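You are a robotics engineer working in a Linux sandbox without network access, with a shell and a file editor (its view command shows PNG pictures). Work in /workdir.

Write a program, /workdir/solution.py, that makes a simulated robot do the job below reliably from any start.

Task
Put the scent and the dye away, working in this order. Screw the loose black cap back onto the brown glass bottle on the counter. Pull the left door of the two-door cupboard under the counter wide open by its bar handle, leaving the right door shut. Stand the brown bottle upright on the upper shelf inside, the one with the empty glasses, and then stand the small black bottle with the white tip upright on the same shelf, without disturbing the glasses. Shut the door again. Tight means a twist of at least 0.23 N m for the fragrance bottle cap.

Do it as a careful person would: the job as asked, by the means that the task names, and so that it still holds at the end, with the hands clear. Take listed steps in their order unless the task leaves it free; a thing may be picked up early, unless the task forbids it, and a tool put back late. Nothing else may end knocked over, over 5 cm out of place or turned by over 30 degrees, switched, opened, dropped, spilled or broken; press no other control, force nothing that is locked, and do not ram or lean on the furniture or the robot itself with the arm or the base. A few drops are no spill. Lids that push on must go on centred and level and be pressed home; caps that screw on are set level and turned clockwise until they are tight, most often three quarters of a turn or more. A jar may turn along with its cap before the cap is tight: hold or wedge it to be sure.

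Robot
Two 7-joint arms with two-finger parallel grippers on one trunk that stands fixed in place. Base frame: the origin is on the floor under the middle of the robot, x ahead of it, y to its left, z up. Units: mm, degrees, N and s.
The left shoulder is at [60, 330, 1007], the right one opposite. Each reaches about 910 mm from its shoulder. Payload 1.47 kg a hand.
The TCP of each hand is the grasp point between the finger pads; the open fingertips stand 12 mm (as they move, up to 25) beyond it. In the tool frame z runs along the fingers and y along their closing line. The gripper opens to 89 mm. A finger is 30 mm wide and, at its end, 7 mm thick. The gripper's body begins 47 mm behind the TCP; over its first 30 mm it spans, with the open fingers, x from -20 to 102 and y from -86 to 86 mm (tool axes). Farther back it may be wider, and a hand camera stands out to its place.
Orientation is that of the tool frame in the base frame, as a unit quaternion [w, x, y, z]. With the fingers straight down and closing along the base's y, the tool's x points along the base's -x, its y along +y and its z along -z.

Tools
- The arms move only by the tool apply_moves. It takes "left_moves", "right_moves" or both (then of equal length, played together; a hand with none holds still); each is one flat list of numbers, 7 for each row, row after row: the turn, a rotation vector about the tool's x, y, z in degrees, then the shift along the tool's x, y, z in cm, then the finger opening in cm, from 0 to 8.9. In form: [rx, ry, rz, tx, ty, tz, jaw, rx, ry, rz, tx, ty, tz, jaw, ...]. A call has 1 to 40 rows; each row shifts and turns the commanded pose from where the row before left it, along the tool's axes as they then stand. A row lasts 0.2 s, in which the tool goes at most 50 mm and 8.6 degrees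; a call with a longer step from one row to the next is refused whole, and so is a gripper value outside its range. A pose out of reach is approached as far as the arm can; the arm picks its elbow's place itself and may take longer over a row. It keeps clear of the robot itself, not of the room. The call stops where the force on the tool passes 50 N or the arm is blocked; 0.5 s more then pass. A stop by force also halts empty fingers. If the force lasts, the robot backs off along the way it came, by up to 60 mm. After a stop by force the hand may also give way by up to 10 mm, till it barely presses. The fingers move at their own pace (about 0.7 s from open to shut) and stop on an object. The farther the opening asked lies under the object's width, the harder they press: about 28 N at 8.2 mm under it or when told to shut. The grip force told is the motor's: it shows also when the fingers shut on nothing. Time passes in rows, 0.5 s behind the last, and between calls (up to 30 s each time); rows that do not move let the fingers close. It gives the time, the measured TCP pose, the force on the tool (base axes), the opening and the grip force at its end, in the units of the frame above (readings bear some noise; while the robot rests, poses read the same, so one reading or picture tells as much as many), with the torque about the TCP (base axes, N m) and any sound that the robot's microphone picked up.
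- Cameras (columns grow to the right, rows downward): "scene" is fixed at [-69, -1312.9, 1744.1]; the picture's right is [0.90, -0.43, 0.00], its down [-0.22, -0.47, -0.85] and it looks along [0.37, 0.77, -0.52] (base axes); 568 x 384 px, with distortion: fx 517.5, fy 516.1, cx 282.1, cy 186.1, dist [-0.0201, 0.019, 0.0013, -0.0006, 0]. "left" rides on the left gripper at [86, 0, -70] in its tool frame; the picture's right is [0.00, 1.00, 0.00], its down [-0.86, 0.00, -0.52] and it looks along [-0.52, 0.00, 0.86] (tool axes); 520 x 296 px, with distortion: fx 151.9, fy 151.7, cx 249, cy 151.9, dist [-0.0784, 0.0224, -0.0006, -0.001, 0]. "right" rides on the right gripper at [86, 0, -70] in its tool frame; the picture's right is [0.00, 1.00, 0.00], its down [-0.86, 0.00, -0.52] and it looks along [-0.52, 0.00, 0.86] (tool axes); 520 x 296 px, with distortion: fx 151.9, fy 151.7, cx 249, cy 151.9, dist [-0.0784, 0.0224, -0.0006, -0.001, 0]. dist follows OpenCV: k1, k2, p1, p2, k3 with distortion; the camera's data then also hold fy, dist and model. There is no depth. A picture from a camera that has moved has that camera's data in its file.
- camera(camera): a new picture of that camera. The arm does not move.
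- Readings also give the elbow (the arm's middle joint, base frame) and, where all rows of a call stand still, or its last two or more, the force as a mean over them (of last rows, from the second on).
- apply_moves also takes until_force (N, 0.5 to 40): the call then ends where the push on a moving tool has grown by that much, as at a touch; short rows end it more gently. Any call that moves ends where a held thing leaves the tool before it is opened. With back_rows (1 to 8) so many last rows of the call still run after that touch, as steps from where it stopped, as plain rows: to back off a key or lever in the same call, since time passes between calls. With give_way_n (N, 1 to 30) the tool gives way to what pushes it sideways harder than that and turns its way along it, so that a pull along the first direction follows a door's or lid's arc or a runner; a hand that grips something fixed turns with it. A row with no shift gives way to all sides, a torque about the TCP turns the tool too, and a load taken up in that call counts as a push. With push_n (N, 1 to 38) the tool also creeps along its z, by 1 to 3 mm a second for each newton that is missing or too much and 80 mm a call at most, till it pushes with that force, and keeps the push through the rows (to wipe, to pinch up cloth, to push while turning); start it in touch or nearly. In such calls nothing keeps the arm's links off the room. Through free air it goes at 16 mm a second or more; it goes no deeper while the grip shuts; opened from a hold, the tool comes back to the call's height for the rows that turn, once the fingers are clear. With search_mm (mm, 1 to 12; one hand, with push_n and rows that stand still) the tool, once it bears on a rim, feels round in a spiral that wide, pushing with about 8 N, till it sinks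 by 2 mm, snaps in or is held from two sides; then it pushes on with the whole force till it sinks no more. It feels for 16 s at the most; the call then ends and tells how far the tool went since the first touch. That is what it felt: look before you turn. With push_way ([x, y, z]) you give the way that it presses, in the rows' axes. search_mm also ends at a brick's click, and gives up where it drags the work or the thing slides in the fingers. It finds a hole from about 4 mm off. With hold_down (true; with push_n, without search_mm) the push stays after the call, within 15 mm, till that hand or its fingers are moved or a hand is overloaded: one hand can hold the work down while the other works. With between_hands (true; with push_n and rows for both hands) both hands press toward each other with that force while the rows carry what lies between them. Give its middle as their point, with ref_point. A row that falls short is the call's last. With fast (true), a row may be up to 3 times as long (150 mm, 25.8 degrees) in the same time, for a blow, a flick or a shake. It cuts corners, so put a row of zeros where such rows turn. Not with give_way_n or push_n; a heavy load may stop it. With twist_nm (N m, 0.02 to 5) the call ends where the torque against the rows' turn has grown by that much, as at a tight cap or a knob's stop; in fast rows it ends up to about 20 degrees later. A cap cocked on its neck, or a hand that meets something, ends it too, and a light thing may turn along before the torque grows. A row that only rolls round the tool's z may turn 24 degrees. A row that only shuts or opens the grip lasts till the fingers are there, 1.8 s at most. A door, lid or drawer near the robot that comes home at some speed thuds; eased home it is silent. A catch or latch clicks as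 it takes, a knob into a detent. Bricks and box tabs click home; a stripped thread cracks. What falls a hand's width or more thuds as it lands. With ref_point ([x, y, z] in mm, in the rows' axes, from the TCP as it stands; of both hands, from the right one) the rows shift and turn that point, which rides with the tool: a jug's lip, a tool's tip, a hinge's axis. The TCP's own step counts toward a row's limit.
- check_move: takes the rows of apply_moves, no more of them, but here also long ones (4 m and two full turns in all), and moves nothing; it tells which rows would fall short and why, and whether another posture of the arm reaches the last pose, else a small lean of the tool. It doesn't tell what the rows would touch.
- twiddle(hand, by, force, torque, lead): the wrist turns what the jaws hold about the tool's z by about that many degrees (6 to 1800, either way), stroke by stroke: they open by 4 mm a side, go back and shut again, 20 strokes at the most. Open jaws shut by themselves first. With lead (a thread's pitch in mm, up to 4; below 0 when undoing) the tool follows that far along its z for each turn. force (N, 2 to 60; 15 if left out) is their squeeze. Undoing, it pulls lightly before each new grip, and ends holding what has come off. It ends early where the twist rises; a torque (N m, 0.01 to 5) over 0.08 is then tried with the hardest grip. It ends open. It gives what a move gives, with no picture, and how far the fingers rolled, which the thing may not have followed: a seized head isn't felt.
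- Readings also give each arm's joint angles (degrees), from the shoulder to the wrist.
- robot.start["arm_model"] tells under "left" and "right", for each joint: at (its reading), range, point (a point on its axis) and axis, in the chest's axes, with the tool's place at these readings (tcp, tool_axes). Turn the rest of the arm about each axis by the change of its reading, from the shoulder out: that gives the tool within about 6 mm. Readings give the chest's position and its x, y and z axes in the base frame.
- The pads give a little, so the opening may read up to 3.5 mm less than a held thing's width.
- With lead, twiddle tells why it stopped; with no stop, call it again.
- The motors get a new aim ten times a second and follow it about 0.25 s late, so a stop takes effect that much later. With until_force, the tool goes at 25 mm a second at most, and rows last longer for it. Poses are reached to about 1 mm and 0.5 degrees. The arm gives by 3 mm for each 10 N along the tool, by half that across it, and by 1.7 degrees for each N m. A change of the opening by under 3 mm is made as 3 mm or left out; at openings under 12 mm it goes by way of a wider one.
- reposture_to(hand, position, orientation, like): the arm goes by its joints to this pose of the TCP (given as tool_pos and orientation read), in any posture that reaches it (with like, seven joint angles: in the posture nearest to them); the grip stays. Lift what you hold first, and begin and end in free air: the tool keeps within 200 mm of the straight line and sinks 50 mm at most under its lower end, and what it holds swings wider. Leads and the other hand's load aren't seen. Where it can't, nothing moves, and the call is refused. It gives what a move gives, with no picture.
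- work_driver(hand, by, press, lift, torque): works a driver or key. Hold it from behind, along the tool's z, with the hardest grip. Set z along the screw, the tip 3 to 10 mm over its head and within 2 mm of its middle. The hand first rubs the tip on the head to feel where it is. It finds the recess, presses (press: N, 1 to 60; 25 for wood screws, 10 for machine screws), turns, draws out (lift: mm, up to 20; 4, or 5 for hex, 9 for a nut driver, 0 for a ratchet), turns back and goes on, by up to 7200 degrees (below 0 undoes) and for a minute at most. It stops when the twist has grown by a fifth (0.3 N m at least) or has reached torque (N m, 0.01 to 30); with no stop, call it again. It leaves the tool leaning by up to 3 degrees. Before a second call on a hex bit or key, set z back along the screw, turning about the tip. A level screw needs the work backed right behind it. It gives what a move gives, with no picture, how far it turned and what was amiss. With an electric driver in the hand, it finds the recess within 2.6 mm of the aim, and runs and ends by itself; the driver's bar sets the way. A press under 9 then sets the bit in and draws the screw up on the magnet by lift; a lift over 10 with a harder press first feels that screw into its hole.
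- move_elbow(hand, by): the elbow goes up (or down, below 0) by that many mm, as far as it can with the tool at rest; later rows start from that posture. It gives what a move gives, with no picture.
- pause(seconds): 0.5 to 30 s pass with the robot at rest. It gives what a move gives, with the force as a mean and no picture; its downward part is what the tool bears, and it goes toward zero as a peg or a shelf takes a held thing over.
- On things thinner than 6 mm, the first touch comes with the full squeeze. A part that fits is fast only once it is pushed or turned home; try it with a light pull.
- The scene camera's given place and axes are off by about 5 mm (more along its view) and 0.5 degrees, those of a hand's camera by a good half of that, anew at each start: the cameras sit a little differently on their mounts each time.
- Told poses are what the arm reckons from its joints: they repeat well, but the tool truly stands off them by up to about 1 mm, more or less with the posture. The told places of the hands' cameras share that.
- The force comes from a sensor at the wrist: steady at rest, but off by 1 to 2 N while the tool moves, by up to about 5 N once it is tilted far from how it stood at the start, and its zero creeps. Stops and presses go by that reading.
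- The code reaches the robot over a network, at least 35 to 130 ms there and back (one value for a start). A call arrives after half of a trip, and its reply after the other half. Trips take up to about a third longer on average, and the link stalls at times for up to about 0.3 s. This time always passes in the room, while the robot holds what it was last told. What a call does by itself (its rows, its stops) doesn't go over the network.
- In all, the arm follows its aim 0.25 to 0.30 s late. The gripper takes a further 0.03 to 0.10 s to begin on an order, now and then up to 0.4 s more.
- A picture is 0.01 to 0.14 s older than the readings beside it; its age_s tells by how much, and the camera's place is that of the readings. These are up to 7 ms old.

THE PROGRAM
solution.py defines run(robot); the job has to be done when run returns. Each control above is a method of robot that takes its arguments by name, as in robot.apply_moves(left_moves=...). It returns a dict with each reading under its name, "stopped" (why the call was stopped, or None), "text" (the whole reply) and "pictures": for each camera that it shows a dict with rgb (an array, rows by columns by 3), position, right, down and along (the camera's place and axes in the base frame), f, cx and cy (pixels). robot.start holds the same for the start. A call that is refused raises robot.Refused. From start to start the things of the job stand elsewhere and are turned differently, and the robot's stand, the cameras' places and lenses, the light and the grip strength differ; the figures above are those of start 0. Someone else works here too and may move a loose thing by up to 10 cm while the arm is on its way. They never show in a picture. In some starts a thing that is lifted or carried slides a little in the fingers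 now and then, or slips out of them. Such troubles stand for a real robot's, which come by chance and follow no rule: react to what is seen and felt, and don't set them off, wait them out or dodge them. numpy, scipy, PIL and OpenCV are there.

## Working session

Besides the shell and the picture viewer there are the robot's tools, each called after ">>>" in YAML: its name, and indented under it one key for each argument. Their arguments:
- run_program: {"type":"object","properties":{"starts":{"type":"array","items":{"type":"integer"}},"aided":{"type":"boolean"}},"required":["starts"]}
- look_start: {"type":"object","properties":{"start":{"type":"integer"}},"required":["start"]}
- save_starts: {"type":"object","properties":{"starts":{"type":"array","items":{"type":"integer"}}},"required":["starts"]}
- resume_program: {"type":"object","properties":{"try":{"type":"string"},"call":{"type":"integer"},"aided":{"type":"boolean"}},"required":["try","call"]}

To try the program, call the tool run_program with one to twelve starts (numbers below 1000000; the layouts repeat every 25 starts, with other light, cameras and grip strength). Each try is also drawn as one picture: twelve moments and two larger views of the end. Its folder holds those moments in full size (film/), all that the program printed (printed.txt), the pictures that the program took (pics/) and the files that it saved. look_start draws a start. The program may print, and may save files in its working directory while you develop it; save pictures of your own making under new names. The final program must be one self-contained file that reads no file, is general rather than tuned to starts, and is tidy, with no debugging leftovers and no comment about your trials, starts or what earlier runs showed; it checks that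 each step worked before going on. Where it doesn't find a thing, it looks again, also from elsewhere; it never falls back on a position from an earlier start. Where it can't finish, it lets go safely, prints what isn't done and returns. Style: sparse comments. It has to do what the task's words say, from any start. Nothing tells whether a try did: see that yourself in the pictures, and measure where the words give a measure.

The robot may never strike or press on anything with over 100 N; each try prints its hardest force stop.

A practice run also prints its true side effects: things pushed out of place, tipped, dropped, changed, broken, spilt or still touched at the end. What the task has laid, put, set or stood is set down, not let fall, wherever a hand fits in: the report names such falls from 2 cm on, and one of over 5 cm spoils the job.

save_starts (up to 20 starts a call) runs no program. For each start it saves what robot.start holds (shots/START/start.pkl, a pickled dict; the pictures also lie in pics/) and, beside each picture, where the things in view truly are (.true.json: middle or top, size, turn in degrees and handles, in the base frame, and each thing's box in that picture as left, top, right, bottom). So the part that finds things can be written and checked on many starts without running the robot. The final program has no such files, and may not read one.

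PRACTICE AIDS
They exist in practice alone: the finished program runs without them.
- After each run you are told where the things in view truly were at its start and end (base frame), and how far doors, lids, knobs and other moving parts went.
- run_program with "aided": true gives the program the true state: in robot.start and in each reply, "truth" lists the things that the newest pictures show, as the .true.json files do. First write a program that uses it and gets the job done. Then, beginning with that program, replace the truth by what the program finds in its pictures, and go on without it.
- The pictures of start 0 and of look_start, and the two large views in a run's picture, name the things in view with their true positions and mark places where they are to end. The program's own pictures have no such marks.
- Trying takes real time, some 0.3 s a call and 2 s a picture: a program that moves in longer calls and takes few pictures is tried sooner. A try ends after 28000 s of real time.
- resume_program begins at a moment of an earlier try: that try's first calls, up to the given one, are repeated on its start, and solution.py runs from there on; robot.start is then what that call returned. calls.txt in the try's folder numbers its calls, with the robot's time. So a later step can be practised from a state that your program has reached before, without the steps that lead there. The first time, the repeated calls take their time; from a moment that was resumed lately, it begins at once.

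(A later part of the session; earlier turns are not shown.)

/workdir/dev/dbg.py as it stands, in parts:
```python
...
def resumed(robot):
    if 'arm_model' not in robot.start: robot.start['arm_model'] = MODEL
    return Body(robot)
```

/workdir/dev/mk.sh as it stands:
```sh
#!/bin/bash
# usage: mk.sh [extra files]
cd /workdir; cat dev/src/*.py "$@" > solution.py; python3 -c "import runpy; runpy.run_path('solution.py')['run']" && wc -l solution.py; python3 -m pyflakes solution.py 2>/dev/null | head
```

>>> run_program:
  starts: [517,542,567,592,617,505,507,503,513,521,510,523]

```text
start 517: the program ran to its end; ended at 463 s after 211 calls; force stops 0; side effects: none; picture: runs/060_start517/film.png
truly, at the start (base frame, mm): lemon fragrance bottle middle [468.0, -823.0, 960.0], turned 115.0 degrees; left wax counter cupboard door middle [508.0, -527.0, 510.0], turned to 0.0 degrees (shut 0.0, open 94.0); dye bottle middle [678.0, -636.0, 954.0], turned -135.0 degrees; fragrance bottle cap middle [417.0, -728.0, 919.0], turned -135.0 degrees; dropper cap middle [678.0, -636.0, 989.0], turned -135.0 degrees
truly, at the end (base frame, mm): left wax counter cupboard door middle [508.0, -527.0, 510.0], turned to -0.0 degrees (shut 0.0, open 94.0)
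truly, parts that move: left wax counter cupboard door turns from 0 (shut) to 94 (open) degrees: 0 at the start, 0 to 88.1 on the way, -0 at the end; right wax counter cupboard door turns from 0 (shut) to 94 (open) degrees: 0 at the start, 0 to 0 on the way, 0 at the end; top wax counter drawer slides from 0 (shut) to 475 (open) mm: 0 at the start, 0 to 0 on the way, 0 at the end; second wax counter drawer slides from 0 (shut) to 475 (open) mm: 0 at the start, 0 to 0 on the way, 0 at the end; third wax counter drawer slides from 0 (shut) to 475 (open) mm: 0 at the start, 0 to 0 on the way, 0 at the end
Trouble: the right hand was stopped (stopped in row 3 (right hand): the held thing left the tool; the commanded pose is now the measured one).
Done.

start 542: the program ran to its end; ended at 429 s after 188 calls; force stops 0; side effects: none; picture: runs/060_start542/film.png
truly, at the start (base frame, mm): lemon fragrance bottle middle [468.0, -823.0, 960.0], turned 115.0 degrees; left wax counter cupboard door middle [508.0, -527.0, 510.0], turned to 0.0 degrees (shut 0.0, open 94.0); dye bottle middle [678.0, -636.0, 954.0], turned -135.0 degrees; fragrance bottle cap middle [417.0, -728.0, 919.0], turned -135.0 degrees
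truly, at the end (base frame, mm): lemon fragrance bottle middle [634.0, -539.0, 569.0], turned 140.0 degrees; left wax counter cupboard door middle [508.0, -527.0, 510.0], turned to -0.0 degrees (shut 0.0, open 94.0); dye bottle middle [497.0, -628.0, 564.0], turned -152.0 degrees; fragrance bottle cap middle [634.0, -539.0, 615.0], turned -100.0 degrees; dropper cap middle [497.0, -628.0, 599.0], turned -152.0 degrees
truly, parts that move: left wax counter cupboard door turns from 0 (shut) to 94 (open) degrees: 0 at the start, 0 to 88.1 on the way, -0 at the end; right wax counter cupboard door turns from 0 (shut) to 94 (open) degrees: 0 at the start, 0 to 0 on the way, 0 at the end; top wax counter drawer slides from 0 (shut) to 475 (open) mm: 0 at the start, 0 to 0 on the way, 0 at the end; second wax counter drawer slides from 0 (shut) to 475 (open) mm: 0 at the start, 0 to 0 on the way, 0 at the end; third wax counter drawer slides from 0 (shut) to 475 (open) mm: 0 at the start, 0 to 0 on the way, 0 at the end
Done.

start 567: the program ran to its end; ended at 643 s after 306 calls; force stops 0; side effects: none; picture: runs/060_start567/film.png
truly, at the start (base frame, mm): lemon fragrance bottle middle [468.0, -823.0, 960.0], turned 115.0 degrees; left wax counter cupboard door middle [508.0, -527.0, 510.0], turned to 0.0 degrees (shut 0.0, open 94.0); dye bottle middle [678.0, -636.0, 954.0], turned -135.0 degrees
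truly, at the end (base frame, mm): left wax counter cupboard door middle [508.0, -527.0, 510.0], turned to -0.0 degrees (shut 0.0, open 94.0)
truly, parts that move: left wax counter cupboard door turns from 0 (shut) to 94 (open) degrees: 0 at the start, 0 to 87.9 on the way, -0 at the end; top wax counter drawer slides from 0 (shut) to 475 (open) mm: 0 at the start, 0 to 0 on the way, 0 at the end; right wax counter cupboard door turns from 0 (shut) to 94 (open) degrees: 0 at the start, 0 to 0 on the way, 0 at the end; second wax counter drawer slides from 0 (shut) to 475 (open) mm: 0 at the start, 0 to 0 on the way, 0 at the end; third wax counter drawer slides from 0 (shut) to 475 (open) mm: 0 at the start, 0 to 0 on the way, 0 at the end
Trouble: an arm met something (stopped in row 9 (right hand): the arm was blocked (forearm on something outside); the commanded pose is now the measured one).
Trouble: an arm met something (stopped in row 3 (right hand): the arm was blocked; the commanded pose is now the measured one).
Done.

start 592: the program ran to its end; ended at 417 s after 183 calls; force stops 0; side effects: none; picture: runs/060_start592/film.png
truly, at the start (base frame, mm): lemon fragrance bottle middle [468.0, -823.0, 960.0], turned 115.0 degrees; left wax counter cupboard door middle [508.0, -527.0, 510.0], turned to 0.0 degrees (shut 0.0, open 94.0); dye bottle middle [678.0, -636.0, 954.0], turned -135.0 degrees
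truly, at the end (base frame, mm): lemon fragrance bottle middle [630.0, -542.0, 569.0], turned 145.0 degrees; left wax counter cupboard door middle [508.0, -527.0, 510.0], turned to -0.0 degrees (shut 0.0, open 94.0); dye bottle middle [526.0, -607.0, 564.0], turned -132.0 degrees; fragrance bottle cap middle [630.0, -542.0, 615.0], turned -77.0 degrees; dropper cap middle [526.0, -607.0, 599.0], turned -132.0 degrees
truly, parts that move: left wax counter cupboard door turns from 0 (shut) to 94 (open) degrees: 0 at the start, 0 to 88 on the way, -0 at the end; right wax counter cupboard door turns from 0 (shut) to 94 (open) degrees: 0 at the start, 0 to 0 on the way, 0 at the end; top wax counter drawer slides from 0 (shut) to 475 (open) mm: 0 at the start, 0 to 0 on the way, 0 at the end; second wax counter drawer slides from 0 (shut) to 475 (open) mm: 0 at the start, 0 to 0 on the way, 0 at the end; third wax counter drawer slides from 0 (shut) to 475 (open) mm: 0 at the start, 0 to 0 on the way, 0 at the end
Done.

start 617: the program ran to its end; ended at 442 s after 207 calls; force stops 0; side effects: none; picture: runs/060_start617/film.png
truly, at the start (base frame, mm): lemon fragrance bottle middle [468.0, -823.0, 960.0], turned 115.0 degrees; left wax counter cupboard door middle [508.0, -527.0, 510.0], turned to 0.0 degrees (shut 0.0, open 94.0); dye bottle middle [678.0, -636.0, 954.0], turned -135.0 degrees; fragrance bottle cap middle [417.0, -728.0, 919.0], turned -135.0 degrees
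truly, at the end (base frame, mm): lemon fragrance bottle middle [632.0, -542.0, 569.0], turned 107.0 degrees; left wax counter cupboard door middle [508.0, -527.0, 510.0], turned to -0.0 degrees (shut 0.0, open 94.0); dye bottle middle [547.0, -625.0, 564.0], turned -132.0 degrees; fragrance bottle cap middle [632.0, -542.0, 615.0], turned -135.0 degrees; dropper cap middle [547.0, -625.0, 599.0], turned -132.0 degrees
truly, parts that move: left wax counter cupboard door turns from 0 (shut) to 94 (open) degrees: 0 at the start, 0 to 88 on the way, -0 at the end; right wax counter cupboard door turns from 0 (shut) to 94 (open) degrees: 0 at the start, 0 to 0 on the way, 0 at the end; top wax counter drawer slides from 0 (shut) to 475 (open) mm: 0 at the start, 0 to 0 on the way, 0 at the end; second wax counter drawer slides from 0 (shut) to 475 (open) mm: 0 at the start, 0 to 0 on the way, 0 at the end; third wax counter drawer slides from 0 (shut) to 475 (open) mm: 0 at the start, 0 to 0 on the way, 0 at the end
Done.

start 505: the program ran to its end; ended at 521 s after 232 calls; force stops 0; side effects: none; picture: runs/060_start505/film.png
truly, at the start (base frame, mm): lemon fragrance bottle middle [794.0, 555.0, 960.0], turned 130.0 degrees; left wax counter cupboard door middle [598.0, 437.0, 510.0], turned to 0.0 degrees (shut 0.0, open 94.0); dye bottle middle [710.0, 611.0, 954.0], turned -45.0 degrees
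truly, at the end (base frame, mm): lemon fragrance bottle middle [629.0, 583.0, 569.0], turned 44.0 degrees; left wax counter cupboard door middle [598.0, 437.0, 510.0], turned to -0.0 degrees (shut 0.0, open 94.0); wax counter cupboard top shelf top [938.0, 505.0, 520.0], turned -45.0 degrees; dye bottle middle [643.0, 482.0, 564.0], turned -67.0 degrees; dropper cap middle [643.0, 482.0, 599.0], turned -67.0 degrees; fragrance bottle cap middle [629.0, 583.0, 615.0], turned -110.0 degrees
truly, parts that move: left wax counter cupboard door turns from 0 (shut) to 94 (open) degrees: 0 at the start, 0 to 82 on the way, -0 at the end; top wax counter drawer slides from 0 (shut) to 475 (open) mm: 0 at the start, 0 to 0 on the way, 0 at the end; right wax counter cupboard door turns from 0 (shut) to 94 (open) degrees: 0 at the start, 0 to 0 on the way, 0 at the end; second wax counter drawer slides from 0 (shut) to 475 (open) mm: 0 at the start, 0 to 0 on the way, 0 at the end; third wax counter drawer slides from 0 (shut) to 475 (open) mm: 0 at the start, 0 to 0 on the way, 0 at the end
Done.

start 507: the program ran to its end; ended at 426 s after 204 calls; force stops 0; side effects: none; picture: runs/060_start507/film.png
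truly, at the start (base frame, mm): lemon fragrance bottle middle [801.0, 54.0, 960.0], turned 74.0 degrees; left wax counter cupboard door middle [532.0, -14.0, 510.0], turned to 0.0 degrees (shut 0.0, open 94.0); dye bottle middle [610.0, 131.0, 954.0], turned -90.0 degrees; dropper cap middle [610.0, 131.0, 989.0], turned -90.0 degrees; fragrance bottle cap middle [610.0, -220.0, 919.0], turned -90.0 degrees
truly, at the end (base frame, mm): lemon fragrance bottle middle [599.0, 66.0, 569.0], turned 47.0 degrees; left wax counter cupboard door middle [532.0, -14.0, 510.0], turned to -0.0 degrees (shut 0.0, open 94.0); dye bottle middle [598.0, -14.0, 564.0], turned -92.0 degrees; fragrance bottle cap middle [599.0, 66.0, 615.0], turned -109.0 degrees; dropper cap middle [598.0, -14.0, 599.0], turned -92.0 degrees
truly, parts that move: left wax counter cupboard door turns from 0 (shut) to 94 (open) degrees: 0 at the start, 0 to 70.9 on the way, -0 at the end; top wax counter drawer slides from 0 (shut) to 475 (open) mm: 0 at the start, 0 to 0 on the way, 0 at the end; right wax counter cupboard door turns from 0 (shut) to 94 (open) degrees: 0 at the start, 0 to 0 on the way, 0 at the end; second wax counter drawer slides from 0 (shut) to 475 (open) mm: 0 at the start, 0 to 0 on the way, 0 at the end; third wax counter drawer slides from 0 (shut) to 475 (open) mm: 0 at the start, 0 to 0 on the way, 0 at the end
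Done.

start 503: the program ran to its end; ended at 400 s after 175 calls; force stops 0; side effects: none; picture: runs/060_start503/film.png
truly, at the start (base frame, mm): lemon fragrance bottle middle [799.0, -125.0, 960.0], turned -23.0 degrees; left wax counter cupboard door middle [632.0, 87.0, 510.0], turned to 0.0 degrees (shut 0.0, open 94.0); dye bottle middle [758.0, 130.0, 954.0], turned -90.0 degrees
truly, at the end (base frame, mm): lemon fragrance bottle middle [697.0, 7.0, 569.0], turned -39.0 degrees; left wax counter cupboard door middle [632.0, 87.0, 510.0], turned to -0.0 degrees (shut 0.0, open 94.0)
truly, parts that move: left wax counter cupboard door turns from 0 (shut) to 94 (open) degrees: 0 at the start, 0 to 88.4 on the way, -0 at the end; right wax counter cupboard door turns from 0 (shut) to 94 (open) degrees: 0 at the start, 0 to 0 on the way, 0 at the end; top wax counter drawer slides from 0 (shut) to 475 (open) mm: 0 at the start, 0 to 0 on the way, 0 at the end
Done.

start 513: the program ran to its end; ended at 517 s after 233 calls; force stops 1, the hardest at 60 N; side effects: none; picture: runs/060_start513/film.png
truly, at the start (base frame, mm): lemon fragrance bottle middle [662.0, -41.0, 960.0], turned 48.0 degrees; left wax counter cupboard door middle [532.0, -14.0, 510.0], turned to 0.0 degrees (shut 0.0, open 94.0); dye bottle middle [679.0, 30.0, 954.0], turned -90.0 degrees
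truly, at the end (base frame, mm): lemon fragrance bottle middle [601.0, 25.0, 569.0], turned -55.0 degrees; left wax counter cupboard door middle [532.0, -14.0, 510.0], turned to -0.0 degrees (shut 0.0, open 94.0); dye bottle middle [601.0, -96.0, 564.0], turned -89.0 degrees; fragrance bottle cap middle [601.0, 25.0, 615.0], turned 155.0 degrees; dropper cap middle [601.0, -96.0, 599.0], turned -89.0 degrees
truly, parts that move: left wax counter cupboard door turns from 0 (shut) to 94 (open) degrees: 0 at the start, 0 to 71 on the way, -0 at the end; right wax counter cupboard door turns from 0 (shut) to 94 (open) degrees: 0 at the start, 0 to 0 on the way, 0 at the end; top wax counter drawer slides from 0 (shut) to 475 (open) mm: 0 at the start, 0 to 0 on the way, 0 at the end; third wax counter drawer slides from 0 (shut) to 475 (open) mm: 0 at the start, 0 to 0 on the way, 0 at the end; second wax counter drawer slides from 0 (shut) to 475 (open) mm: 0 at the start, 0 to 0 on the way, 0 at the end
Trouble: the right hand was stopped (stopped in row 5 (right hand): the force on the tool passed its limit at 60 N (the readings are from after the stop); the commanded pose is now the measured one).
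Done.

start 521: the program ran to its end; ended at 659 s after 305 calls; force stops 0; side effects: none; picture: runs/060_start521/film.png
truly, at the start (base frame, mm): lemon fragrance bottle middle [647.0, 126.0, 960.0], turned -133.0 degrees; left wax counter cupboard door middle [582.0, 136.0, 510.0], turned to 0.0 degrees (shut 0.0, open 94.0); dye bottle middle [709.0, 180.0, 954.0], turned -90.0 degrees
truly, at the end (base frame, mm): left wax counter cupboard door middle [582.0, 136.0, 510.0], turned to -0.0 degrees (shut 0.0, open 94.0); dye bottle middle [649.0, 133.0, 564.0], turned -68.0 degrees; dropper cap middle [649.0, 133.0, 599.0], turned -68.0 degrees
truly, parts that move: left wax counter cupboard door turns from 0 (shut) to 94 (open) degrees: 0 at the start, 0 to 82.3 on the way, -0 at the end; right wax counter cupboard door turns from 0 (shut) to 94 (open) degrees: 0 at the start, 0 to 0 on the way, 0 at the end; top wax counter drawer slides from 0 (shut) to 475 (open) mm: 0 at the start, 0 to 0 on the way, 0 at the end
Trouble: the cap did not sink onto the neck.
Trouble: the dye slid in the fingers.
Trouble: the dye slid in the fingers.
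Done.

start 510: the program ran to its end; ended at 334 s after 147 calls; force stops 0; side effects: none; picture: runs/060_start510/film.png
truly, at the start (base frame, mm): lemon fragrance bottle middle [868.0, -14.0, 960.0], turned -36.0 degrees; left wax counter cupboard door middle [532.0, 86.0, 510.0], turned to 0.0 degrees (shut 0.0, open 94.0); dye bottle middle [610.0, 83.0, 954.0], turned -90.0 degrees; dropper cap middle [610.0, 83.0, 989.0], turned -90.0 degrees
truly, at the end (base frame, mm): lemon fragrance bottle middle [601.0, 166.0, 569.0], turned 71.0 degrees; left wax counter cupboard door middle [532.0, 86.0, 510.0], turned to -0.0 degrees (shut 0.0, open 94.0); dye bottle middle [602.0, 86.0, 564.0], turned -50.0 degrees; fragrance bottle cap middle [601.0, 166.0, 615.0], turned 8.0 degrees; dropper cap middle [602.0, 86.0, 599.0], turned -50.0 degrees
truly, parts that move: left wax counter cupboard door turns from 0 (shut) to 94 (open) degrees: 0 at the start, 0 to 71 on the way, -0 at the end; right wax counter cupboard door turns from 0 (shut) to 94 (open) degrees: 0 at the start, 0 to 0 on the way, 0 at the end; second wax counter drawer slides from 0 (shut) to 475 (open) mm: 0 at the start, 0 to 0 on the way, 0 at the end; third wax counter drawer slides from 0 (shut) to 475 (open) mm: 0 at the start, 0 to 0 on the way, 0 at the end; top wax counter drawer slides from 0 (shut) to 475 (open) mm: 0 at the start, 0 to 0 on the way, 0 at the end
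Done.

start 523: the program ran to its end; ended at 387 s after 178 calls; force stops 0; side effects: none; picture: runs/060_start523/film.png
truly, at the start (base frame, mm): lemon fragrance bottle middle [855.0, -69.0, 960.0], turned 174.0 degrees; left wax counter cupboard door middle [532.0, 86.0, 510.0], turned to 0.0 degrees (shut 0.0, open 94.0); dye bottle middle [610.0, 86.0, 954.0], turned -90.0 degrees; dropper cap middle [610.0, 86.0, 989.0], turned -90.0 degrees; fragrance bottle cap middle [610.0, -120.0, 919.0], turned -90.0 degrees
truly, at the end (base frame, mm): lemon fragrance bottle middle [598.0, -32.0, 569.0], turned 155.0 degrees; left wax counter cupboard door middle [532.0, 86.0, 510.0], turned to -0.0 degrees (shut 0.0, open 94.0); dye bottle middle [599.0, 169.0, 564.0], turned -49.0 degrees; fragrance bottle cap middle [598.0, -32.0, 615.0], turned -46.0 degrees; dropper cap middle [599.0, 169.0, 599.0], turned -49.0 degrees
truly, parts that move: left wax counter cupboard door turns from 0 (shut) to 94 (open) degrees: 0 at the start, 0 to 70.9 on the way, -0 at the end; right wax counter cupboard door turns from 0 (shut) to 94 (open) degrees: 0 at the start, 0 to 0 on the way, 0 at the end; second wax counter drawer slides from 0 (shut) to 475 (open) mm: 0 at the start, 0 to 0 on the way, 0 at the end; third wax counter drawer slides from 0 (shut) to 475 (open) mm: 0 at the start, 0 to 0 on the way, 0 at the end; top wax counter drawer slides from 0 (shut) to 475 (open) mm: 0 at the start, 0 to 0 on the way, 0 at the end
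Trouble: the bottle slid in the fingers.
Done.
```

```bash
cd /workdir; grep -nE "leant|blocked|Trouble|passed its" runs/060_*/log.txt | cut -c1-260; n=$(grep -n "Trouble" runs/060_start567/log.txt | head -1 | cut -d: -f1); sed -n "$((n-22)),$((n+30))p" runs/060_start567/log.txt | cut -c1-200
```

```text
runs/060_start513/log.txt:138:   #120 t255.1 apply_ r12  p[445.7, -15.6, 910.4] F[-4.6, 1.1, -3.5] T[-0.01, 0.18, -0.18] w45.7/28 stopped in row 5 (right hand): the force on the tool passed its limit  stops so far: 1, the hardest at 60 N
runs/060_start513/log.txt:139:Trouble: the right hand was stopped (stopped in row 5 (right hand): the force on the tool passed its limit at 60 N (the readings are from after the stop); the commanded pose is now the measured one).
runs/060_start517/log.txt:77:Trouble: the right hand was stopped (stopped in row 3 (right hand): the held thing left the tool; the commanded pose is now the measured one).
runs/060_start521/log.txt:121:Trouble: the cap did not sink onto the neck.
runs/060_start521/log.txt:259:Trouble: the dye slid in the fingers.
runs/060_start521/log.txt:297:Trouble: the dye slid in the fingers.
runs/060_start523/log.txt:19:Trouble: the bottle slid in the fingers.
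runs/060_start567/log.txt:232:   # 207 apply_moves REFUSED an arm met something (stopped in row 9 (right hand): the arm was blocked (forearm on something outside); the commanded pose is now the measured one)
runs/060_start567/log.txt:233:Trouble: an arm met something (stopped in row 9 (right hand): the arm was blocked (forearm on something outside); the commanded pose is now the measured one).
runs/060_start567/log.txt:234:   # 208 apply_moves REFUSED an arm met something (stopped in row 3 (right hand): the arm was blocked; the commanded pose is now the measured one)
runs/060_start567/log.txt:235:Trouble: an arm met something (stopped in row 3 (right hand): the arm was blocked; the commanded pose is now the measured one).
runs/060_start567/log.txt:236:   #209 t428.8 apply_ r4  p[478.9, -644.9, 570.7] F[-0.4, 0.2, -0.5] T[-0.04, -0.01, 0.04] w25.9/26  the right forearm leant on something, up to 7 N hardest press of base, trunk or arm so far: 48 N stops so far: 2
   #187 t385.4 apply_ r9  p[605.8, -359.5, 1030.2] F[-0.7, -0.3, -0.5] T[-0.02, -0.03, 0.1] w25.9/25 
   #188 t386.4 repost r  dev 4.4 p[594.6, -356.7, 1028.6] F[0.3, 0.2, -0.7] T[-0.06, 0.05, -0.05] w25.9/26 
   #189 t387.6 apply_ r3  p[581.3, -354.7, 1031.0] F[-0.6, -0.1, -0.3] T[0.01, -0.01, 0.07] w25.9/26 
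   #190 t388.6 repost r  dev 4.6 p[574.2, -352.5, 1033.8] F[-0.6, 0.4, -0.4] T[-0.04, -0.03, 0.08] w25.9/26 
   #191 t389.8 apply_ r3  p[562.8, -355.5, 1036.4] F[-0.1, 0.1, 0.2] T[0.06, 0.03, 0.02] w25.9/26 
   #192 t390.7 repost r  dev 4.4 p[553.7, -358.4, 1033.0] F[-0.5, 0.1, -0.2] T[0.0, -0.01, 0.07] w25.9/26 
   #193 t392.1 apply_ r4  p[538.1, -365.5, 1030.7] F[-0.1, 0.2, -0.4] T[-0.02, 0.01, 0.02] w25.9/26 
   #194 t393.1 repost r  dev 4.2 p[528.4, -371.8, 1031.8] F[-0.5, 0.2, -0.5] T[-0.04, 0.0, 0.04] w25.9/26 
   #195 t394.6 apply_ r4  p[512.1, -383.8, 1036.1] F[-0.2, 0.0, -0.3] T[0.0, 0.02, 0.03] w25.9/27 
   #196 t395.6 repost r  dev 4.0 p[495.8, -396.6, 1040.3] F[-0.4, -0.1, -0.1] T[0.03, 0.02, 0.06] w25.9/26 
   #197 t399.5 apply_ r16  p[445.9, -459.3, 914.6] F[0.2, -0.2, -0.3] T[0.02, 0.04, -0.02] w25.9/26 
   #198 t400.6 repost r  dev 2.5 p[402.9, -490.4, 843.6] F[-0.4, 0.3, -0.4] T[-0.04, 0.0, 0.06] w25.9/26 
   #199 t404.5 apply_ r16  p[383.2, -552.3, 725.5] F[-0.2, 0.3, -0.1] T[-0.01, 0.0, 0.04] w25.9/26 
   #200 t406.4 apply_ r6  p[426.3, -593.5, 705.3] F[-0.5, 0.5, -0.3] T[-0.05, -0.02, 0.09] w25.9/26 
   #201 t407.3 repost r  dev 4.9 p[433.4, -606.1, 682.2] F[-0.3, 0.4, -0.1] T[-0.02, 0.0, 0.03] w25.9/26 
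   #202 t410.8 apply_ r14  p[426.5, -486.5, 596.5] F[-0.4, 0.5, -0.2] T[-0.01, 0.0, 0.04] w25.9/26 
   #203 t411.8 repost r  dev 4.2 p[426.1, -485.3, 597.2] F[-1.0, 0.6, -0.5] T[-0.07, -0.04, 0.09] w25.9/26 
   #204 t412.6 apply_ r1  p[426.3, -486.9, 596.2] F[-0.1, -0.2, -0.4] T[0.0, 0.02, 0.02] w25.9/26 
  > right to set the dye down n27 cost 6.3 lead False tag [ 490. -684.  520.] q [ -78.  102.   48.  137. -170.  122.  137.] dev 5.6
   fit dye [-1.8  1.7 -0.1  1.3] 0.54
   #206 t415.4 apply_ r6  p[490.3, -683.3, 586.5] F[-0.5, 0.7, -0.4] T[-0.06, -0.01, 0.03] w25.9/26 
   # 207 apply_moves REFUSED an arm met something (stopped in row 9 (right hand): the arm was blocked (forearm on something outside); the commanded pose is now the measured one)
Trouble: an arm met something (stopped in row 9 (right hand): the arm was blocked (forearm on something outside); the commanded pose is now the measured one).
   # 208 apply_moves REFUSED an arm met something (stopped in row 3 (right hand): the arm was blocked; the commanded pose is now the measured one)
Trouble: an arm met something (stopped in row 3 (right hand): the arm was blocked; the commanded pose is now the measured one).
   #209 t428.8 apply_ r4  p[478.9, -644.9, 570.7] F[-0.4, 0.2, -0.5] T[-0.04, -0.01, 0.04] w25.9/26  the right forearm leant on something, up to 7 N hardest press of base, trunk or arm so far: 48 N st
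   #210 t429.8 repost r  dev 3.2 p[472.3, -595.3, 602.5] F[-0.1, 0.5, -0.2] T[-0.03, 0.02, -0.01] w25.9/26  hardest press of base, trunk or arm so far: 48 N stops so far: 2
   #211 t430.9 repost r  dev 3.6 p[459.9, -552.8, 643.8] F[-0.5, 0.6, -0.2] T[-0.03, 0.0, 0.05] w25.9/26  hardest press of base, trunk or arm so far: 48 N stops so far: 2
   #212 t433.1 apply_ r8  p[434.8, -516.6, 709.4] F[-0.4, -0.1, -0.1] T[0.02, -0.01, 0.05] w25.9/26  hardest press of base, trunk or arm so far: 48 N stops so far: 2
   #213 t434.1 repost r  dev 4.0 p[431.8, -492.6, 764.7] F[-0.4, 0.3, -0.4] T[-0.04, -0.01, 0.05] w25.9/26  hardest press of base, trunk or arm so far: 48 N stops so far: 2
   #214 t436.6 apply_ r9  p[479.5, -431.2, 860.4] F[-0.5, 0.0, 0.0] T[0.01, 0.0, 0.07] w25.9/26  hardest press of base, trunk or arm so far: 48 N stops so far: 2
   #215 t437.6 repost r  dev 3.8 p[487.9, -410.2, 891.6] F[-0.4, 0.3, -0.5] T[-0.06, -0.01, 0.03] w25.9/25  hardest press of base, trunk or arm so far: 48 N stops so far: 2
   #216 t441.5 apply_ r16  p[545.3, -431.9, 974.0] F[-0.3, 0.3, -0.5] T[-0.07, 0.0, 0.01] w25.9/26  hardest press of base, trunk or arm so far: 48 N stops so far: 2
   #217 t443.0 apply_ r4  p[550.3, -459.0, 1000.7] F[-0.4, 0.2, -0.6] T[-0.04, -0.01, 0.05] w25.9/26  hardest press of base, trunk or arm so far: 48 N stops so far: 2
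   #218 t444.1 repost r  dev 3.1 p[552.6, -477.2, 1021.8] F[-0.2, 0.0, -0.3] T[0.0, 0.02, 0.02] w25.9/26  hardest press of base, trunk or arm so far: 48 N stops so far: 2
   #219 t447.9 apply_ r16  p[490.8, -673.8, 979.0] F[-0.4, 0.3, -0.4] T[-0.04, -0.01, 0.07] w25.9/26  hardest press of base, trunk or arm so far: 48 N stops so far: 2
   #220 t448.8 apply_ r1  p[481.8, -686.4, 970.7] F[0.4, -0.1, -0.7] T[-0.05, 0.05, -0.06] w25.9/26  hardest press of base, trunk or arm so far: 48 N stops so far: 2
   #221 t449.6 repost r  dev 3.2 p[481.6, -685.9, 970.8] F[0.0, 0.1, -0.5] T[-0.06, 0.04, 0.0] w25.9/26  hardest press of base, trunk or arm so far: 48 N stops so far: 2
   #222 t450.4 apply_ r1  p[482.0, -684.7, 970.6] F[-0.5, 0.0, -0.4] T[-0.03, 0.0, 0.07] w25.9/26  hardest press of base, trunk or arm so far: 48 N stops so far: 2
  > right to set the dye down n232 cost 3.9 lead False tag [ 482. -686.  910.] q [ -93.   74.  100.  126. -126.  121.  112.] dev 3.2
   fit dye [-2.   2.4  0.1  1.3] 0.55
   #224 t453.8 apply_ r1  p[480.7, -685.3, 969.0] F[-0.5, 0.1, -0.2] T[0.0, -0.02, 0.07] w25.9/26  hardest press of base, trunk or arm so far: 48 N stops so far: 2
  > right to set the dye down n326 cost 0.8 lead True tag [ 482. -686.  910.] q [ -93.   78.  103.  126. -127.  123.  109.] dev 0.4
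   fit dye [-0.9  1.5  0.   1.4] 0.54
   #226 t456.8 apply_ r12 {'until_force': 4.0} p[481.3, -684.5, 946.8] F[-0.4, 0.5, 0.5] T[-0.01, -0.01, 0.07] w25.9/26 stopped in row 9 (right hand): the force on the tool changed by as muc hardest p
   fit dye [-0.6  1.9  0.1  1.1] 0.54
   #228 t458.6 apply_ r1  p[481.3, -684.7, 946.8] F[-0.4, 0.2, 0.1] T[0.0, -0.01, 0.05] w57.6/0  hardest press of base, trunk or arm so far: 48 N stops so far: 2
   #229 t459.8 apply_ r3  p[483.5, -625.8, 983.3] F[-0.4, -0.2, -0.7] T[-0.08, 0.0, 0.05] w57.6/0  hardest press of base, trunk or arm so far: 48 N stops so far: 2
   fit dye [ 0.3  3.3 -1.4] 0.43
   #231 t462.0 apply_ r4  p[485.1, -617.1, 1074.7] F[-0.5, 0.2, -0.1] T[-0.04, -0.01, 0.06] w57.6/0  hardest press of base, trunk or arm so far: 48 N stops so far: 2
   survey (array([ 639.3, -387.1,    0. ]), -45.2) {'bottle': [611.3, -521.8], 'dye': [482.7, -683.3]}
   #235 t466.6 apply_ r5  p[482.6, -647.3, 1086.3] F[-0.4, 0.3, -0.2] T[-0.07, -0.03, 0.02] w57.6/0  hardest press of base, trunk or arm so far: 48 N stops so far: 2
  > right to the dye n280 cost 0.3 lead True tag  q [ -84.   78.  126.  103. -103.  131.   97.] dev 0.2
```

```bash
cd /workdir; n=$(grep -n "Trouble" runs/060_start513/log.txt | head -1 | cut -d: -f1); sed -n "$((n-25)),$((n+25))p" runs/060_start513/log.txt | cut -c1-200; cat dev/dbg.py
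```

```text
   #99 t192.5 apply_ r5  p[481.6, -171.5, 822.9] F[0.8, 1.4, -0.2] T[-0.09, 0.06, -0.24] w41.8/0 
   #100 t193.8 apply_ r1  p[481.6, -169.7, 823.1] F[1.4, 4.2, 0.0] T[-0.03, 0.03, -0.22] w11.9/28 
   #101 t197.6 apply_ r15  p[315.2, -104.2, 823.0] F[-0.3, -0.2, -0.4] T[-0.03, 0.13, -0.31] w11.9/28 
   #102 t198.6 apply_ r1  p[315.7, -102.6, 823.4] F[0.8, 1.9, -0.6] T[-0.18, 0.02, -0.29] w41.8/0 
   #103 t200.7 apply_ r7  p[319.2, -105.5, 825.2] F[0.3, 0.5, 0.0] T[-0.06, 0.04, 0.0] w41.8/0 
   #104 t202.0 apply_ r1  p[318.9, -106.5, 825.1] F[-0.9, -1.7, 0.0] T[-0.06, 0.08, -0.03] w11.9/28 
   #105 t206.8 apply_ r20  p[186.3, 78.4, 825.1] F[0.8, 0.5, 0.1] T[-0.07, -0.04, -0.1] w11.9/28 
   #106 t209.4 apply_ r13 {'until_force': 7.0} p[180.3, 100.6, 825.0] F[-2.1, 0.9, -0.1] T[-0.09, 0.02, -0.03] w11.9/28 stopped in row 10 (right hand): the force on the tool changed by as mu
   #107 t210.6 apply_ r1  p[181.1, 100.3, 825.0] F[0.2, 0.3, 0.1] T[-0.04, 0.01, -0.01] w41.8/0 
   #108 t211.8 apply_ r3  p[180.2, 102.6, 894.8] F[0.1, 0.4, -0.1] T[-0.04, 0.01, -0.01] w41.8/0 
   #109 t237.3 apply_ r7  p[352.1, -6.1, 984.2] F[0.5, 0.2, 0.7] T[-0.03, 0.08, -0.01] w75.6/0 
   #110 t239.4 apply_ r7  p[523.0, -112.8, 1075.0] F[0.5, 0.2, 0.8] T[-0.03, 0.11, -0.04] w75.6/0 
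  > right to the bottle n306 cost 4.9 lead True tag 44 q [ 18. -19.   4. 135.  45.  28. -60.] dev 2.0
   fit bottle [-0.6 -0.7  0.6] 0.63
   look 111 bottle {'dye': [679.0, 29.1], 'bottle': [561.1, -72.2]}
   #112 t241.9 apply_ r3  p[520.6, -114.4, 1007.5] F[0.3, 0.3, 0.7] T[-0.04, 0.09, -0.05] w75.6/0 
   fit bottle [-0.4 -0.6 -0.9] 0.55
   look 113 bottle {'dye': [679.0, 29.1], 'bottle': [561.3, -71.9]}
   #114 t244.4 apply_ r4  p[561.6, -71.0, 951.6] F[0.7, 0.3, 0.5] T[-0.04, 0.12, -0.05] w75.6/0 
   #115 t246.3 apply_ r1  p[561.4, -71.3, 950.7] F[0.7, 0.3, 0.7] T[-0.03, 0.11, -0.06] w45.7/28 
   fit bottle [-0.1 -0.3  0.7] 0.52
   #117 t248.1 apply_ r3  p[561.8, -71.5, 974.9] F[0.3, 0.2, -0.8] T[-0.03, 0.09, -0.05] w45.7/28 
   fit bottle [ 0.8 -0.1  0.4 -0.6] 0.47
   #119 t253.4 apply_ r7  p[450.8, -18.1, 1000.5] F[0.4, 0.6, -1.2] T[-0.04, 0.09, -0.1] w45.7/28 
   #120 t255.1 apply_ r12  p[445.7, -15.6, 910.4] F[-4.6, 1.1, -3.5] T[-0.01, 0.18, -0.18] w45.7/28 stopped in row 5 (right hand): the force on the tool passed its limit  stops so far: 1, the hardest 
Trouble: the right hand was stopped (stopped in row 5 (right hand): the force on the tool passed its limit at 60 N (the readings are from after the stop); the commanded pose is now the measured one).
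   #121 t258.6 apply_ r5  p[480.7, -21.9, 1081.2] F[0.7, 0.8, -1.2] T[-0.04, 0.11, -0.14] w45.7/27  stops so far: 1, the hardest at 60 N
   #122 t260.1 apply_ r4  p[544.4, -31.1, 974.7] F[0.7, 1.1, -1.4] T[-0.07, 0.11, -0.19] w45.7/28  stops so far: 1, the hardest at 60 N
  > right to set the bottle down n327 cost 6.1 lead True tag [543. -32. 910.] q [-58. -26.  91. 135.   2.   5.  34.] dev 2.2
   fit bottle [-1.1  0.6 -0.7  0.4] 0.37
   #124 t263.4 apply_ r11 {'until_force': 4.0} p[545.3, -31.3, 951.3] F[0.6, 1.3, 0.2] T[-0.05, 0.1, -0.21] w45.7/28 stopped in row 8 (right hand): the force on the tool changed by as muc stops so far
   fit bottle [-0.8 -0.3 -0.6 -1.4] 0.4
   #126 t265.4 apply_ r1  p[544.2, -31.0, 951.6] F[0.6, 1.2, -0.1] T[-0.07, 0.07, -0.19] w76.0/0  stops so far: 1, the hardest at 60 N
   #127 t266.6 apply_ r3  p[493.8, -37.1, 999.5] F[0.3, 1.3, 0.1] T[-0.09, 0.07, -0.22] w76.0/0  stops so far: 1, the hardest at 60 N
   fit bottle [-0.6 -0.3 -0.4] 0.56
   #129 t268.4 apply_ r3  p[487.4, -37.6, 1075.9] F[0.6, 1.0, 0.1] T[-0.07, 0.09, -0.2] w76.0/0  stops so far: 1, the hardest at 60 N
   survey (array([523.5, 178.4,   0. ]), -0.0) {'dye': [680.2, 30.0], 'bottle': [546.6, -31.6]}
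   #133 t272.2 apply_ r3  p[511.4, -39.9, 1085.8] F[0.2, 1.0, 0.2] T[-0.1, 0.05, -0.12] w76.0/0  stops so far: 1, the hardest at 60 N
  > right to the bottle n279 cost 0.3 lead True tag  q [-20. -16.  51. 120.   5.  41.  15.] dev 0.4
   fit bottle [ 8.5  1.8 -1. ] 0.72
   fit bottle [7.5 3.  1.1] 0.23
   fit bottle [-18.7  14.7  -0.4] 0.72
   fit bottle [-19.9  15.4   1. ] 0.23
   #135 t298.8 apply_ r11  p[528.0, -36.0, 1087.4] F[0.3, 0.5, 0.3] T[-0.05, 0.07, -0.04] w76.0/0  stops so far: 1, the hardest at 60 N
   #136 t299.9 repost r  dev 10.8 p[532.0, -36.3, 1076.3] F[0.5, 0.1, 0.5] T[-0.02, 0.08, -0.02] w76.0/0  stops so far: 1, the hardest at 60 N
   #137 t301.0 repost r  dev 0.2 p[535.1, -37.3, 1069.3] F[0.4, -0.1, 0.0] T[0.01, 0.07, 0.02] w76.0/0  stops so far: 1, the hardest at 60 N
   #138 t304.9 apply_ r16  p[551.3, -61.3, 1071.7] F[-0.4, -0.4, 0.9] T[-0.01, -0.07, -0.05] w76.0/0  stops so far: 1, the hardest at 60 N
   #139 t307.4 apply_ r9  p[570.6, -97.6, 1075.3] F[-0.8, -0.4, 1.1] T[-0.08, -0.1, -0.13] w76.0/0  stops so far: 1, the hardest at 60 N
   #140 t308.3 apply_ r1  p[571.0, -98.1, 1075.2] F[-0.7, -0.4, 1.0] T[-0.08, -0.09, -0.1] w76.0/0  stops so far: 1, the hardest at 60 N
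  > right to the bottle n290 cost 5.1 lead False tag 28 q [-42.  40.  64.  86.  27.  81. -99.] dev 0.4
   fit bottle [ 2.5 -4.9  0.6] 0.53


import pickle, time
np.set_printoptions(precision=1, suppress=True, linewidth=220)
def extra_text(r): return [l for l in r['text'].split('\n') if l and not l.startswith(('left_','right_','chest','time_s','right joints','left joints'))]
_call = Body.call
def _logged(self, tool, **k):
    t = time.time()
    self.n = getattr(self, 'n', 0) + 1
    try:
        out = _call(self, tool, **k)
    except Trouble as e:
        print('   #', self.n, tool, 'REFUSED', e); raise
    r = self.now
    h = k.get('hand') or ('left' if 'left_moves' in k else 'right' if 'right_moves' in k else getattr(self, 'lasthand', 'right'))
    self.lasthand = h
    kk = {a: b for a, b in k.items() if a not in ('left_moves', 'right_moves', 'hand', 'position', 'orientation', 'like')}
    n = len(k.get(h + '_moves', [])) // 7
    dev = ' dev %.1f' % np.abs(np.array(k['like']) - r[h + '_joint angles']).max() if 'like' in k else ''
    if VERBOSE: print(f"   #{self.n} t{r['time_s']} {tool[:6]} {h[0]}{n or ''} {kk or ''}{dev} p{r[h+'_tool_pos']} F{r[h+'_force']} T{r[h+'_wrist_torque']} w{r[h+'_gripper_width']}/{r[h+'_grip_force']:.0f}", (r['stopped'] or '')[:70], *[l[:150] for l in extra_text(r) if l != r['stopped']][:3])
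    return out
Body.call = _logged
VERBOSE = True
def truth(b, cam='scene', key='fragr'):
    b.n = getattr(b, 'n', 0) + 1
    r = b.robot.camera(camera=cam)
    print('   truth', [(t['name'][:5] + t['name'][-3:], t['centre'], t.get('yaw'), t.get('tilt')) for t in r.get('truth', []) if key in t['name']])
    return {t['name']: t for t in r.get('truth', [])}
def settle(b, h, pose, n=2):
    for k in range(n):
        if np.linalg.norm(b.pose(h)[0] - pose[0]) > .15: b.move(h, [pose], 20)
def meet(a, c):
    A = np.array([a[1][:2, 1], c[1][:2, 1]])
    return np.linalg.solve(A, [A[0] @ a[0][:2], A[1] @ c[0][:2]])
_look, _approach, _survey, _down, _view = Job.look, Job.approach, Job.survey, Job.set_down, Job.view
def _places(self): return {n: f.round(1)[:2].tolist() for n, f in self.things.items()}
def _look2(self, hand, wanted, again=True):
    try: return _look(self, hand, wanted, again)
    finally: print('   look', self.body.n, wanted, _places(self))
def _survey2(self, pictures=None):
    try: return _survey(self, pictures)
    finally: print('   survey', self.cupboard and (self.cupboard.hinge, round(float(self.cupboard.yaw), 1)), _places(self))
def _approach2(self, plans, purpose):
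    p = _approach(self, plans, purpose)
    print(f'  > {p.hand} {purpose} n{len(plans)} cost {p.cost:.1f} lead {bool(p.lead)} tag {np.round(p.tag) if p.tag is not None else ""} q {np.degrees(p.joints[0]).round()} dev {np.degrees(np.abs(self.body.joints(p.hand) - p.joints[0]).max()):.1f}')
    return p
_fit = View.fit_outline
def _fit2(self, shape, *a):
    x, share = _fit(self, shape, *a)
    print('   fit', shape, x, round(float(share), 2))
    return x, share
View.fit_outline = _fit2
def _view2(self, camera, pictures=None):
    if not pictures:
        self.body.n = getattr(self.body, 'n', 0) + 1
        r = self.body.robot.camera(camera=camera); pictures = r['pictures']
        short = {'lemon fragrance bottle': 'B', 'fragrance bottle cap': 'C', 'dye bottle': 'D'}
        if 'truth' in r: print('    true', camera[0], *[f"{short[t['name']]}{[int(x) for x in t['centre']]}/{t.get('tilt')}" for t in r['truth'] if t['name'] in short])
    return _view(self, camera, pictures)
Job.look, Job.approach, Job.survey, Job.view = _look2, _approach2, _survey2, _view2
_run = run
def run(robot):
    import sys, io
    class Tee:
        def __init__(s): s.log = open('log.txt', 'w'); s.out = sys.stdout; s.buf = ''
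        def write(s, t):
            s.log.write(t); s.log.flush(); s.buf += t
            while '\n' in s.buf:
                l, s.buf = s.buf.split('\n', 1)
                if not l.startswith('  '): s.out.write(l + '\n')
        def flush(s): s.out.flush()
    sys.stdout = Tee()
    short = {'lemon fragrance bottle': 'B', 'fragrance bottle cap': 'C', 'dye bottle': 'D'}
    if 'truth' in robot.start: print('    true 0', *[f"{short[t['name']]}{[int(x) for x in t['centre']]}/{t.get('tilt')}" for t in robot.start['truth'] if t['name'] in short])
    _run(robot)
MODEL = {'left': {'at': [51.9, -19.96, -15.7, 94.14, -5.48, 105.12, -144.34], 'range': [[-175.0, 175.0], [-116.0, 118.0], [-175.0, 175.0], [-3.0, 181.0], [-175.0, 175.0], [-95.0, 178.0], [-175.0, 175.0]], 'point': [[60.0, 330.0, 0.0], [60.0, 330.0, 0.0], [-1.7, 408.7, 275.4], [38.8, 380.1, 292.6], [295.5, 205.0, 456.2], [295.5, 205.0, 456.2], [357.1, 160.7, 359.1]], 'axis': [[0.0, 0.0, -1.0], [0.787, 0.617, 0.0], [0.2107, -0.2687, -0.9399], [0.6007, 0.7941, -0.0924], [-0.7844, 0.5631, -0.26], [0.5832, 0.8123, -0.0002], [0.0009, -0.0004, 1.0]], 'slides': [False, False, False, False, False, False, False], 'tcp': [357.0, 160.7, 209.3], 'tool_axes': [[-1.0, 0.0003, 0.0009], [0.0003, 1.0, 0.0004], [-0.0009, 0.0004, -1.0]]}, 'right': {'at': [65.69, -24.05, -24.82, 95.97, -10.21, 105.78, -140.08], 'range': [[-175.0, 175.0], [-116.0, 118.0], [-175.0, 175.0], [-3.0, 181.0], [-175.0, 175.0], [-95.0, 178.0], [-175.0, 175.0]], 'point': [[60.0, -330.0, 0.0], [60.0, -330.0, 0.0], [10.8, -438.8, 267.6], [48.8, -408.2, 287.0], [294.2, -220.5, 453.9], [294.2, -220.5, 453.9], [352.5, -171.6, 356.9]], 'axis': [[0.0, 0.0, 1.0], [-0.9113, 0.4117, 0.0], [-0.1678, -0.3714, 0.9132], [-0.6694, 0.723, 0.171], [0.7373, 0.618, 0.273], [-0.6425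, 0.7663, 0.0005], [0.0005, 0.0011, -1.0]], 'slides': [False, False, False, False, False, False, False], 'tcp': [352.6, -171.4, 207.1], 'tool_axes': [[-1.0, -0.001, -0.0005], [-0.001, 1.0, 0.0011], [0.0005, 0.0011, -1.0]]}}
def resumed(robot):
    if 'arm_model' not in robot.start: robot.start['arm_model'] = MODEL
    return Body(robot)
```

```bash
cd /workdir; ls runs/060_start513 runs/060_start513/film | head -40; grep -nE "^ *(118|119|120|121)\b" runs/060_start513/calls.txt | cut -c1-900
```

```text
runs/060_start513:
calls.txt
film
film.png
log.txt
pics
printed.txt
solution.py

runs/060_start513/film:
00_0s.png
01_24s.png
02_50s.png
03_74s.png
04_98s.png
05_128s.png
06_160s.png
07_199s.png
08_267s.png
09_331s.png
10_422s.png
11_517s.png
118:118 248.2 s camera
119:119 253.4 s apply_moves
120:120 255.1 s apply_moves
121:121 258.6 s apply_moves
```

View /workdir/runs/060_start513/film.png

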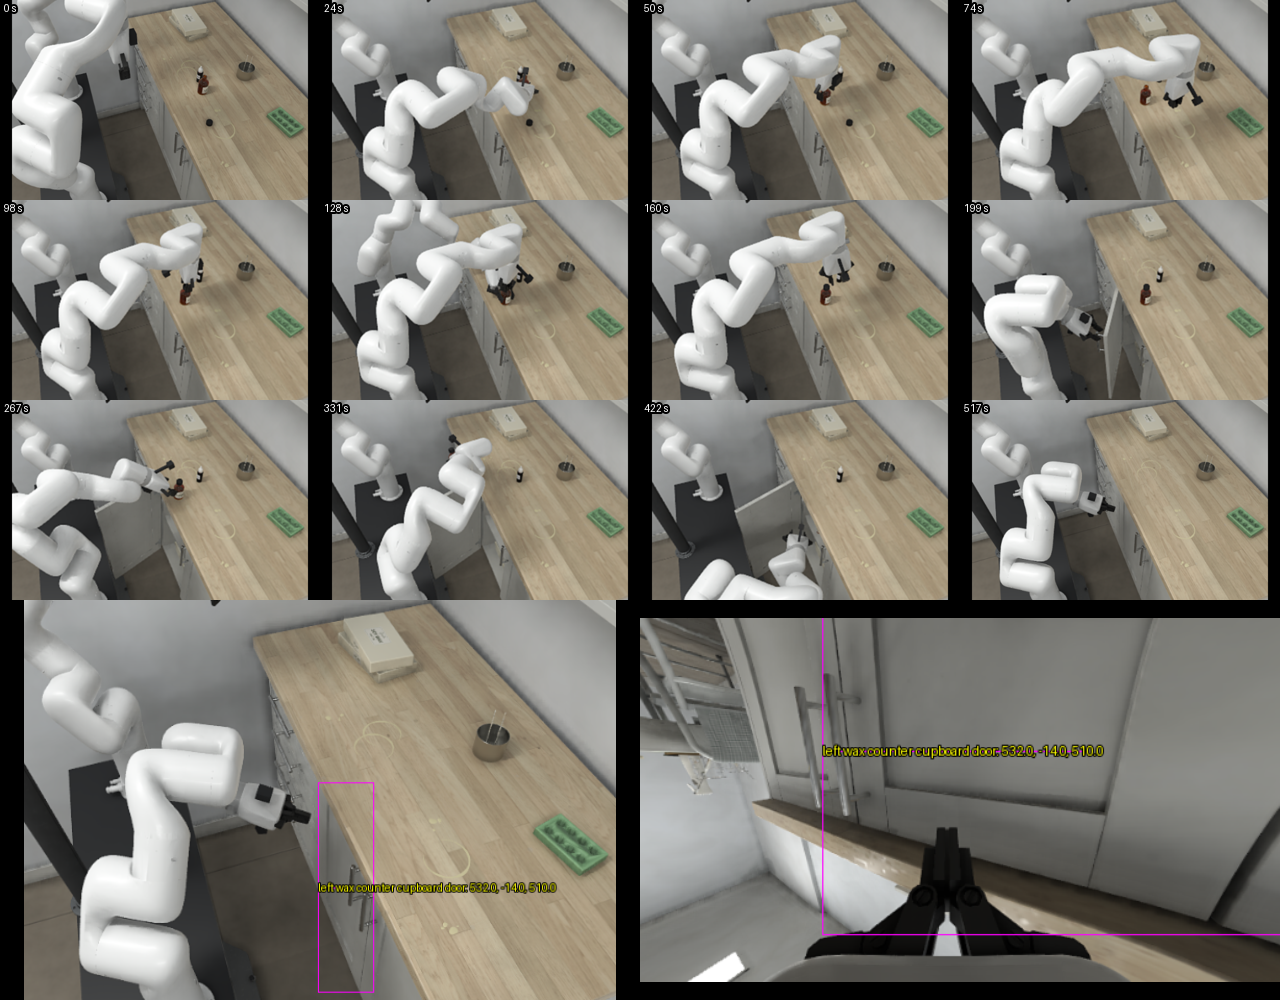

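```bash
cd /workdir; cat > dev/e18.py <<'EOF'


def run(robot):
    b = resumed(robot)
    print(robot.start['text'][:1500])
    robot.camera(camera='scene')
    robot.camera(camera='right')
EOF
dev/mk.sh dev/dbg.py dev/e18.py
```

```text
2216 solution.py
```

>>> resume_program:
  try: "060_start513"
  call: 120

```text
start 513: the program ran to its end; ended at 255 s after 2 calls; force stops 1, the hardest at 60 N; side effects: oil lemon is still touched; picture: runs/061_start513/film.png
truly, at the start (base frame, mm): lemon fragrance bottle middle [662.0, -41.0, 960.0], turned 48.0 degrees; left wax counter cupboard door middle [532.0, -14.0, 510.0], turned to 0.0 degrees (shut 0.0, open 94.0); dye bottle middle [679.0, 30.0, 954.0], turned -90.0 degrees
truly, at the end (base frame, mm): lemon fragrance bottle middle [445.0, -16.0, 919.0], turned 32.0 degrees; left wax counter cupboard door middle [344.0, 108.0, 510.0], turned to 70.8 degrees (shut 0.0, open 94.0); dye bottle middle [679.0, 30.0, 954.0], turned -90.0 degrees; fragrance bottle cap middle [443.0, -16.0, 965.0], turned -117.0 degrees; dropper cap middle [679.0, 30.0, 989.0], turned -90.0 degrees; candle wick middle [887.0, -16.0, 973.0], turned 30.0 degrees
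truly, parts that move: left wax counter cupboard door turns from 0 (shut) to 94 (open) degrees: 0 at the start, 0 to 71 on the way, 70.8 at the end; right wax counter cupboard door turns from 0 (shut) to 94 (open) degrees: 0 at the start, 0 to 0 on the way, 0 at the end
time_s: 255.1
left_tool_pos: [310.4, 369.8, 1246.8]
left_orientation: [0.001, -0.422, 0.907, -0.002]
left_force: [0.9, -0.4, 0.0]
left_wrist_torque: [0.04, 0.12, -0.01]
left_gripper_width: 75.6
left_grip_force: 0.0
left_joint angles: [23.2, -33.4, -16.2, 97.0, -9.6, 114.9, -124.7]
left_elbow: [-44.2, 390.0, 1279.1]
right_tool_pos: [445.5, -15.5, 910.5]
right_orientation: [-0.085, 0.886, 0.211, 0.404]
right_force: [-4.6, 1.1, -3.5]
right_wrist_torque: [-0.01, 0.18, -0.18]
right_gripper_width: 45.7
right_grip_force: 27.6
right_joint angles: [-46.7, -16.9, 92.3, 155.0, 9.4, -20.9, 15.8]
right_elbow: [37.9, -230.2, 1286.9]
right joints allow a turn about the tool's z of: [200.0, -310.0]
chest position: [0.1, -0.1, 1007.0]
chest axes: [[1.0, 0.0001, 0.0], [-0.0001, 1.0, 0.0001], [0.0, -0.0001, 1.0]]
stops so far: 1, the hardest at 60 N
stopped in row 5 (right hand): the force on the tool passed its limit at 60 N (the readings are from after the stop); the commanded pose is now the measured one
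```

>>> resume_program:
  try: "060_start513"
  call: 119

```text
start 513: the program ran to its end; ended at 254 s after 2 calls; force stops 0; side effects: oil lemon is still touched; counter u2 door1 is still touched; picture: runs/062_start513/film.png
truly, at the start (base frame, mm): lemon fragrance bottle middle [662.0, -41.0, 960.0], turned 48.0 degrees; left wax counter cupboard door middle [532.0, -14.0, 510.0], turned to 0.0 degrees (shut 0.0, open 94.0); dye bottle middle [679.0, 30.0, 954.0], turned -90.0 degrees
truly, at the end (base frame, mm): lemon fragrance bottle middle [451.0, -18.0, 1010.0], turned 35.0 degrees; left wax counter cupboard door middle [344.0, 108.0, 510.0], turned to 70.9 degrees (shut 0.0, open 94.0); dye bottle middle [679.0, 30.0, 954.0], turned -90.0 degrees; fragrance bottle cap middle [451.0, -18.0, 1055.0], turned -115.0 degrees; dropper cap middle [679.0, 30.0, 989.0], turned -90.0 degrees; candle wick middle [887.0, -16.0, 973.0], turned 30.0 degrees
truly, parts that move: left wax counter cupboard door turns from 0 (shut) to 94 (open) degrees: 0 at the start, 0 to 71 on the way, 70.9 at the end; right wax counter cupboard door turns from 0 (shut) to 94 (open) degrees: 0 at the start, 0 to 0 on the way, 0 at the end
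time_s: 253.4
left_tool_pos: [310.3, 369.6, 1246.7]
left_orientation: [0.001, -0.422, 0.907, -0.002]
left_force: [-0.2, -0.2, -0.6]
left_wrist_torque: [0.02, -0.03, -0.01]
left_gripper_width: 75.6
left_grip_force: 0.0
left_joint angles: [23.2, -33.4, -16.2, 97.0, -9.6, 114.9, -124.7]
left_elbow: [-44.2, 390.0, 1279.1]
right_tool_pos: [450.8, -18.0, 1000.4]
right_orientation: [-0.096, 0.893, 0.226, 0.377]
right_force: [0.4, 0.6, -1.2]
right_wrist_torque: [-0.04, 0.09, -0.1]
right_gripper_width: 45.7
right_grip_force: 27.9
right_joint angles: [1.9, -19.6, 40.4, 149.3, 13.3, 1.4, 4.2]
right_elbow: [-2.1, -298.2, 1295.9]
right joints allow a turn about the tool's z of: [220.0, -240.0]
chest position: [0.1, 0.0, 1007.0]
chest axes: [[1.0, 0.0, 0.0], [0.0, 1.0, 0.0], [0.0, 0.0, 1.0]]
```

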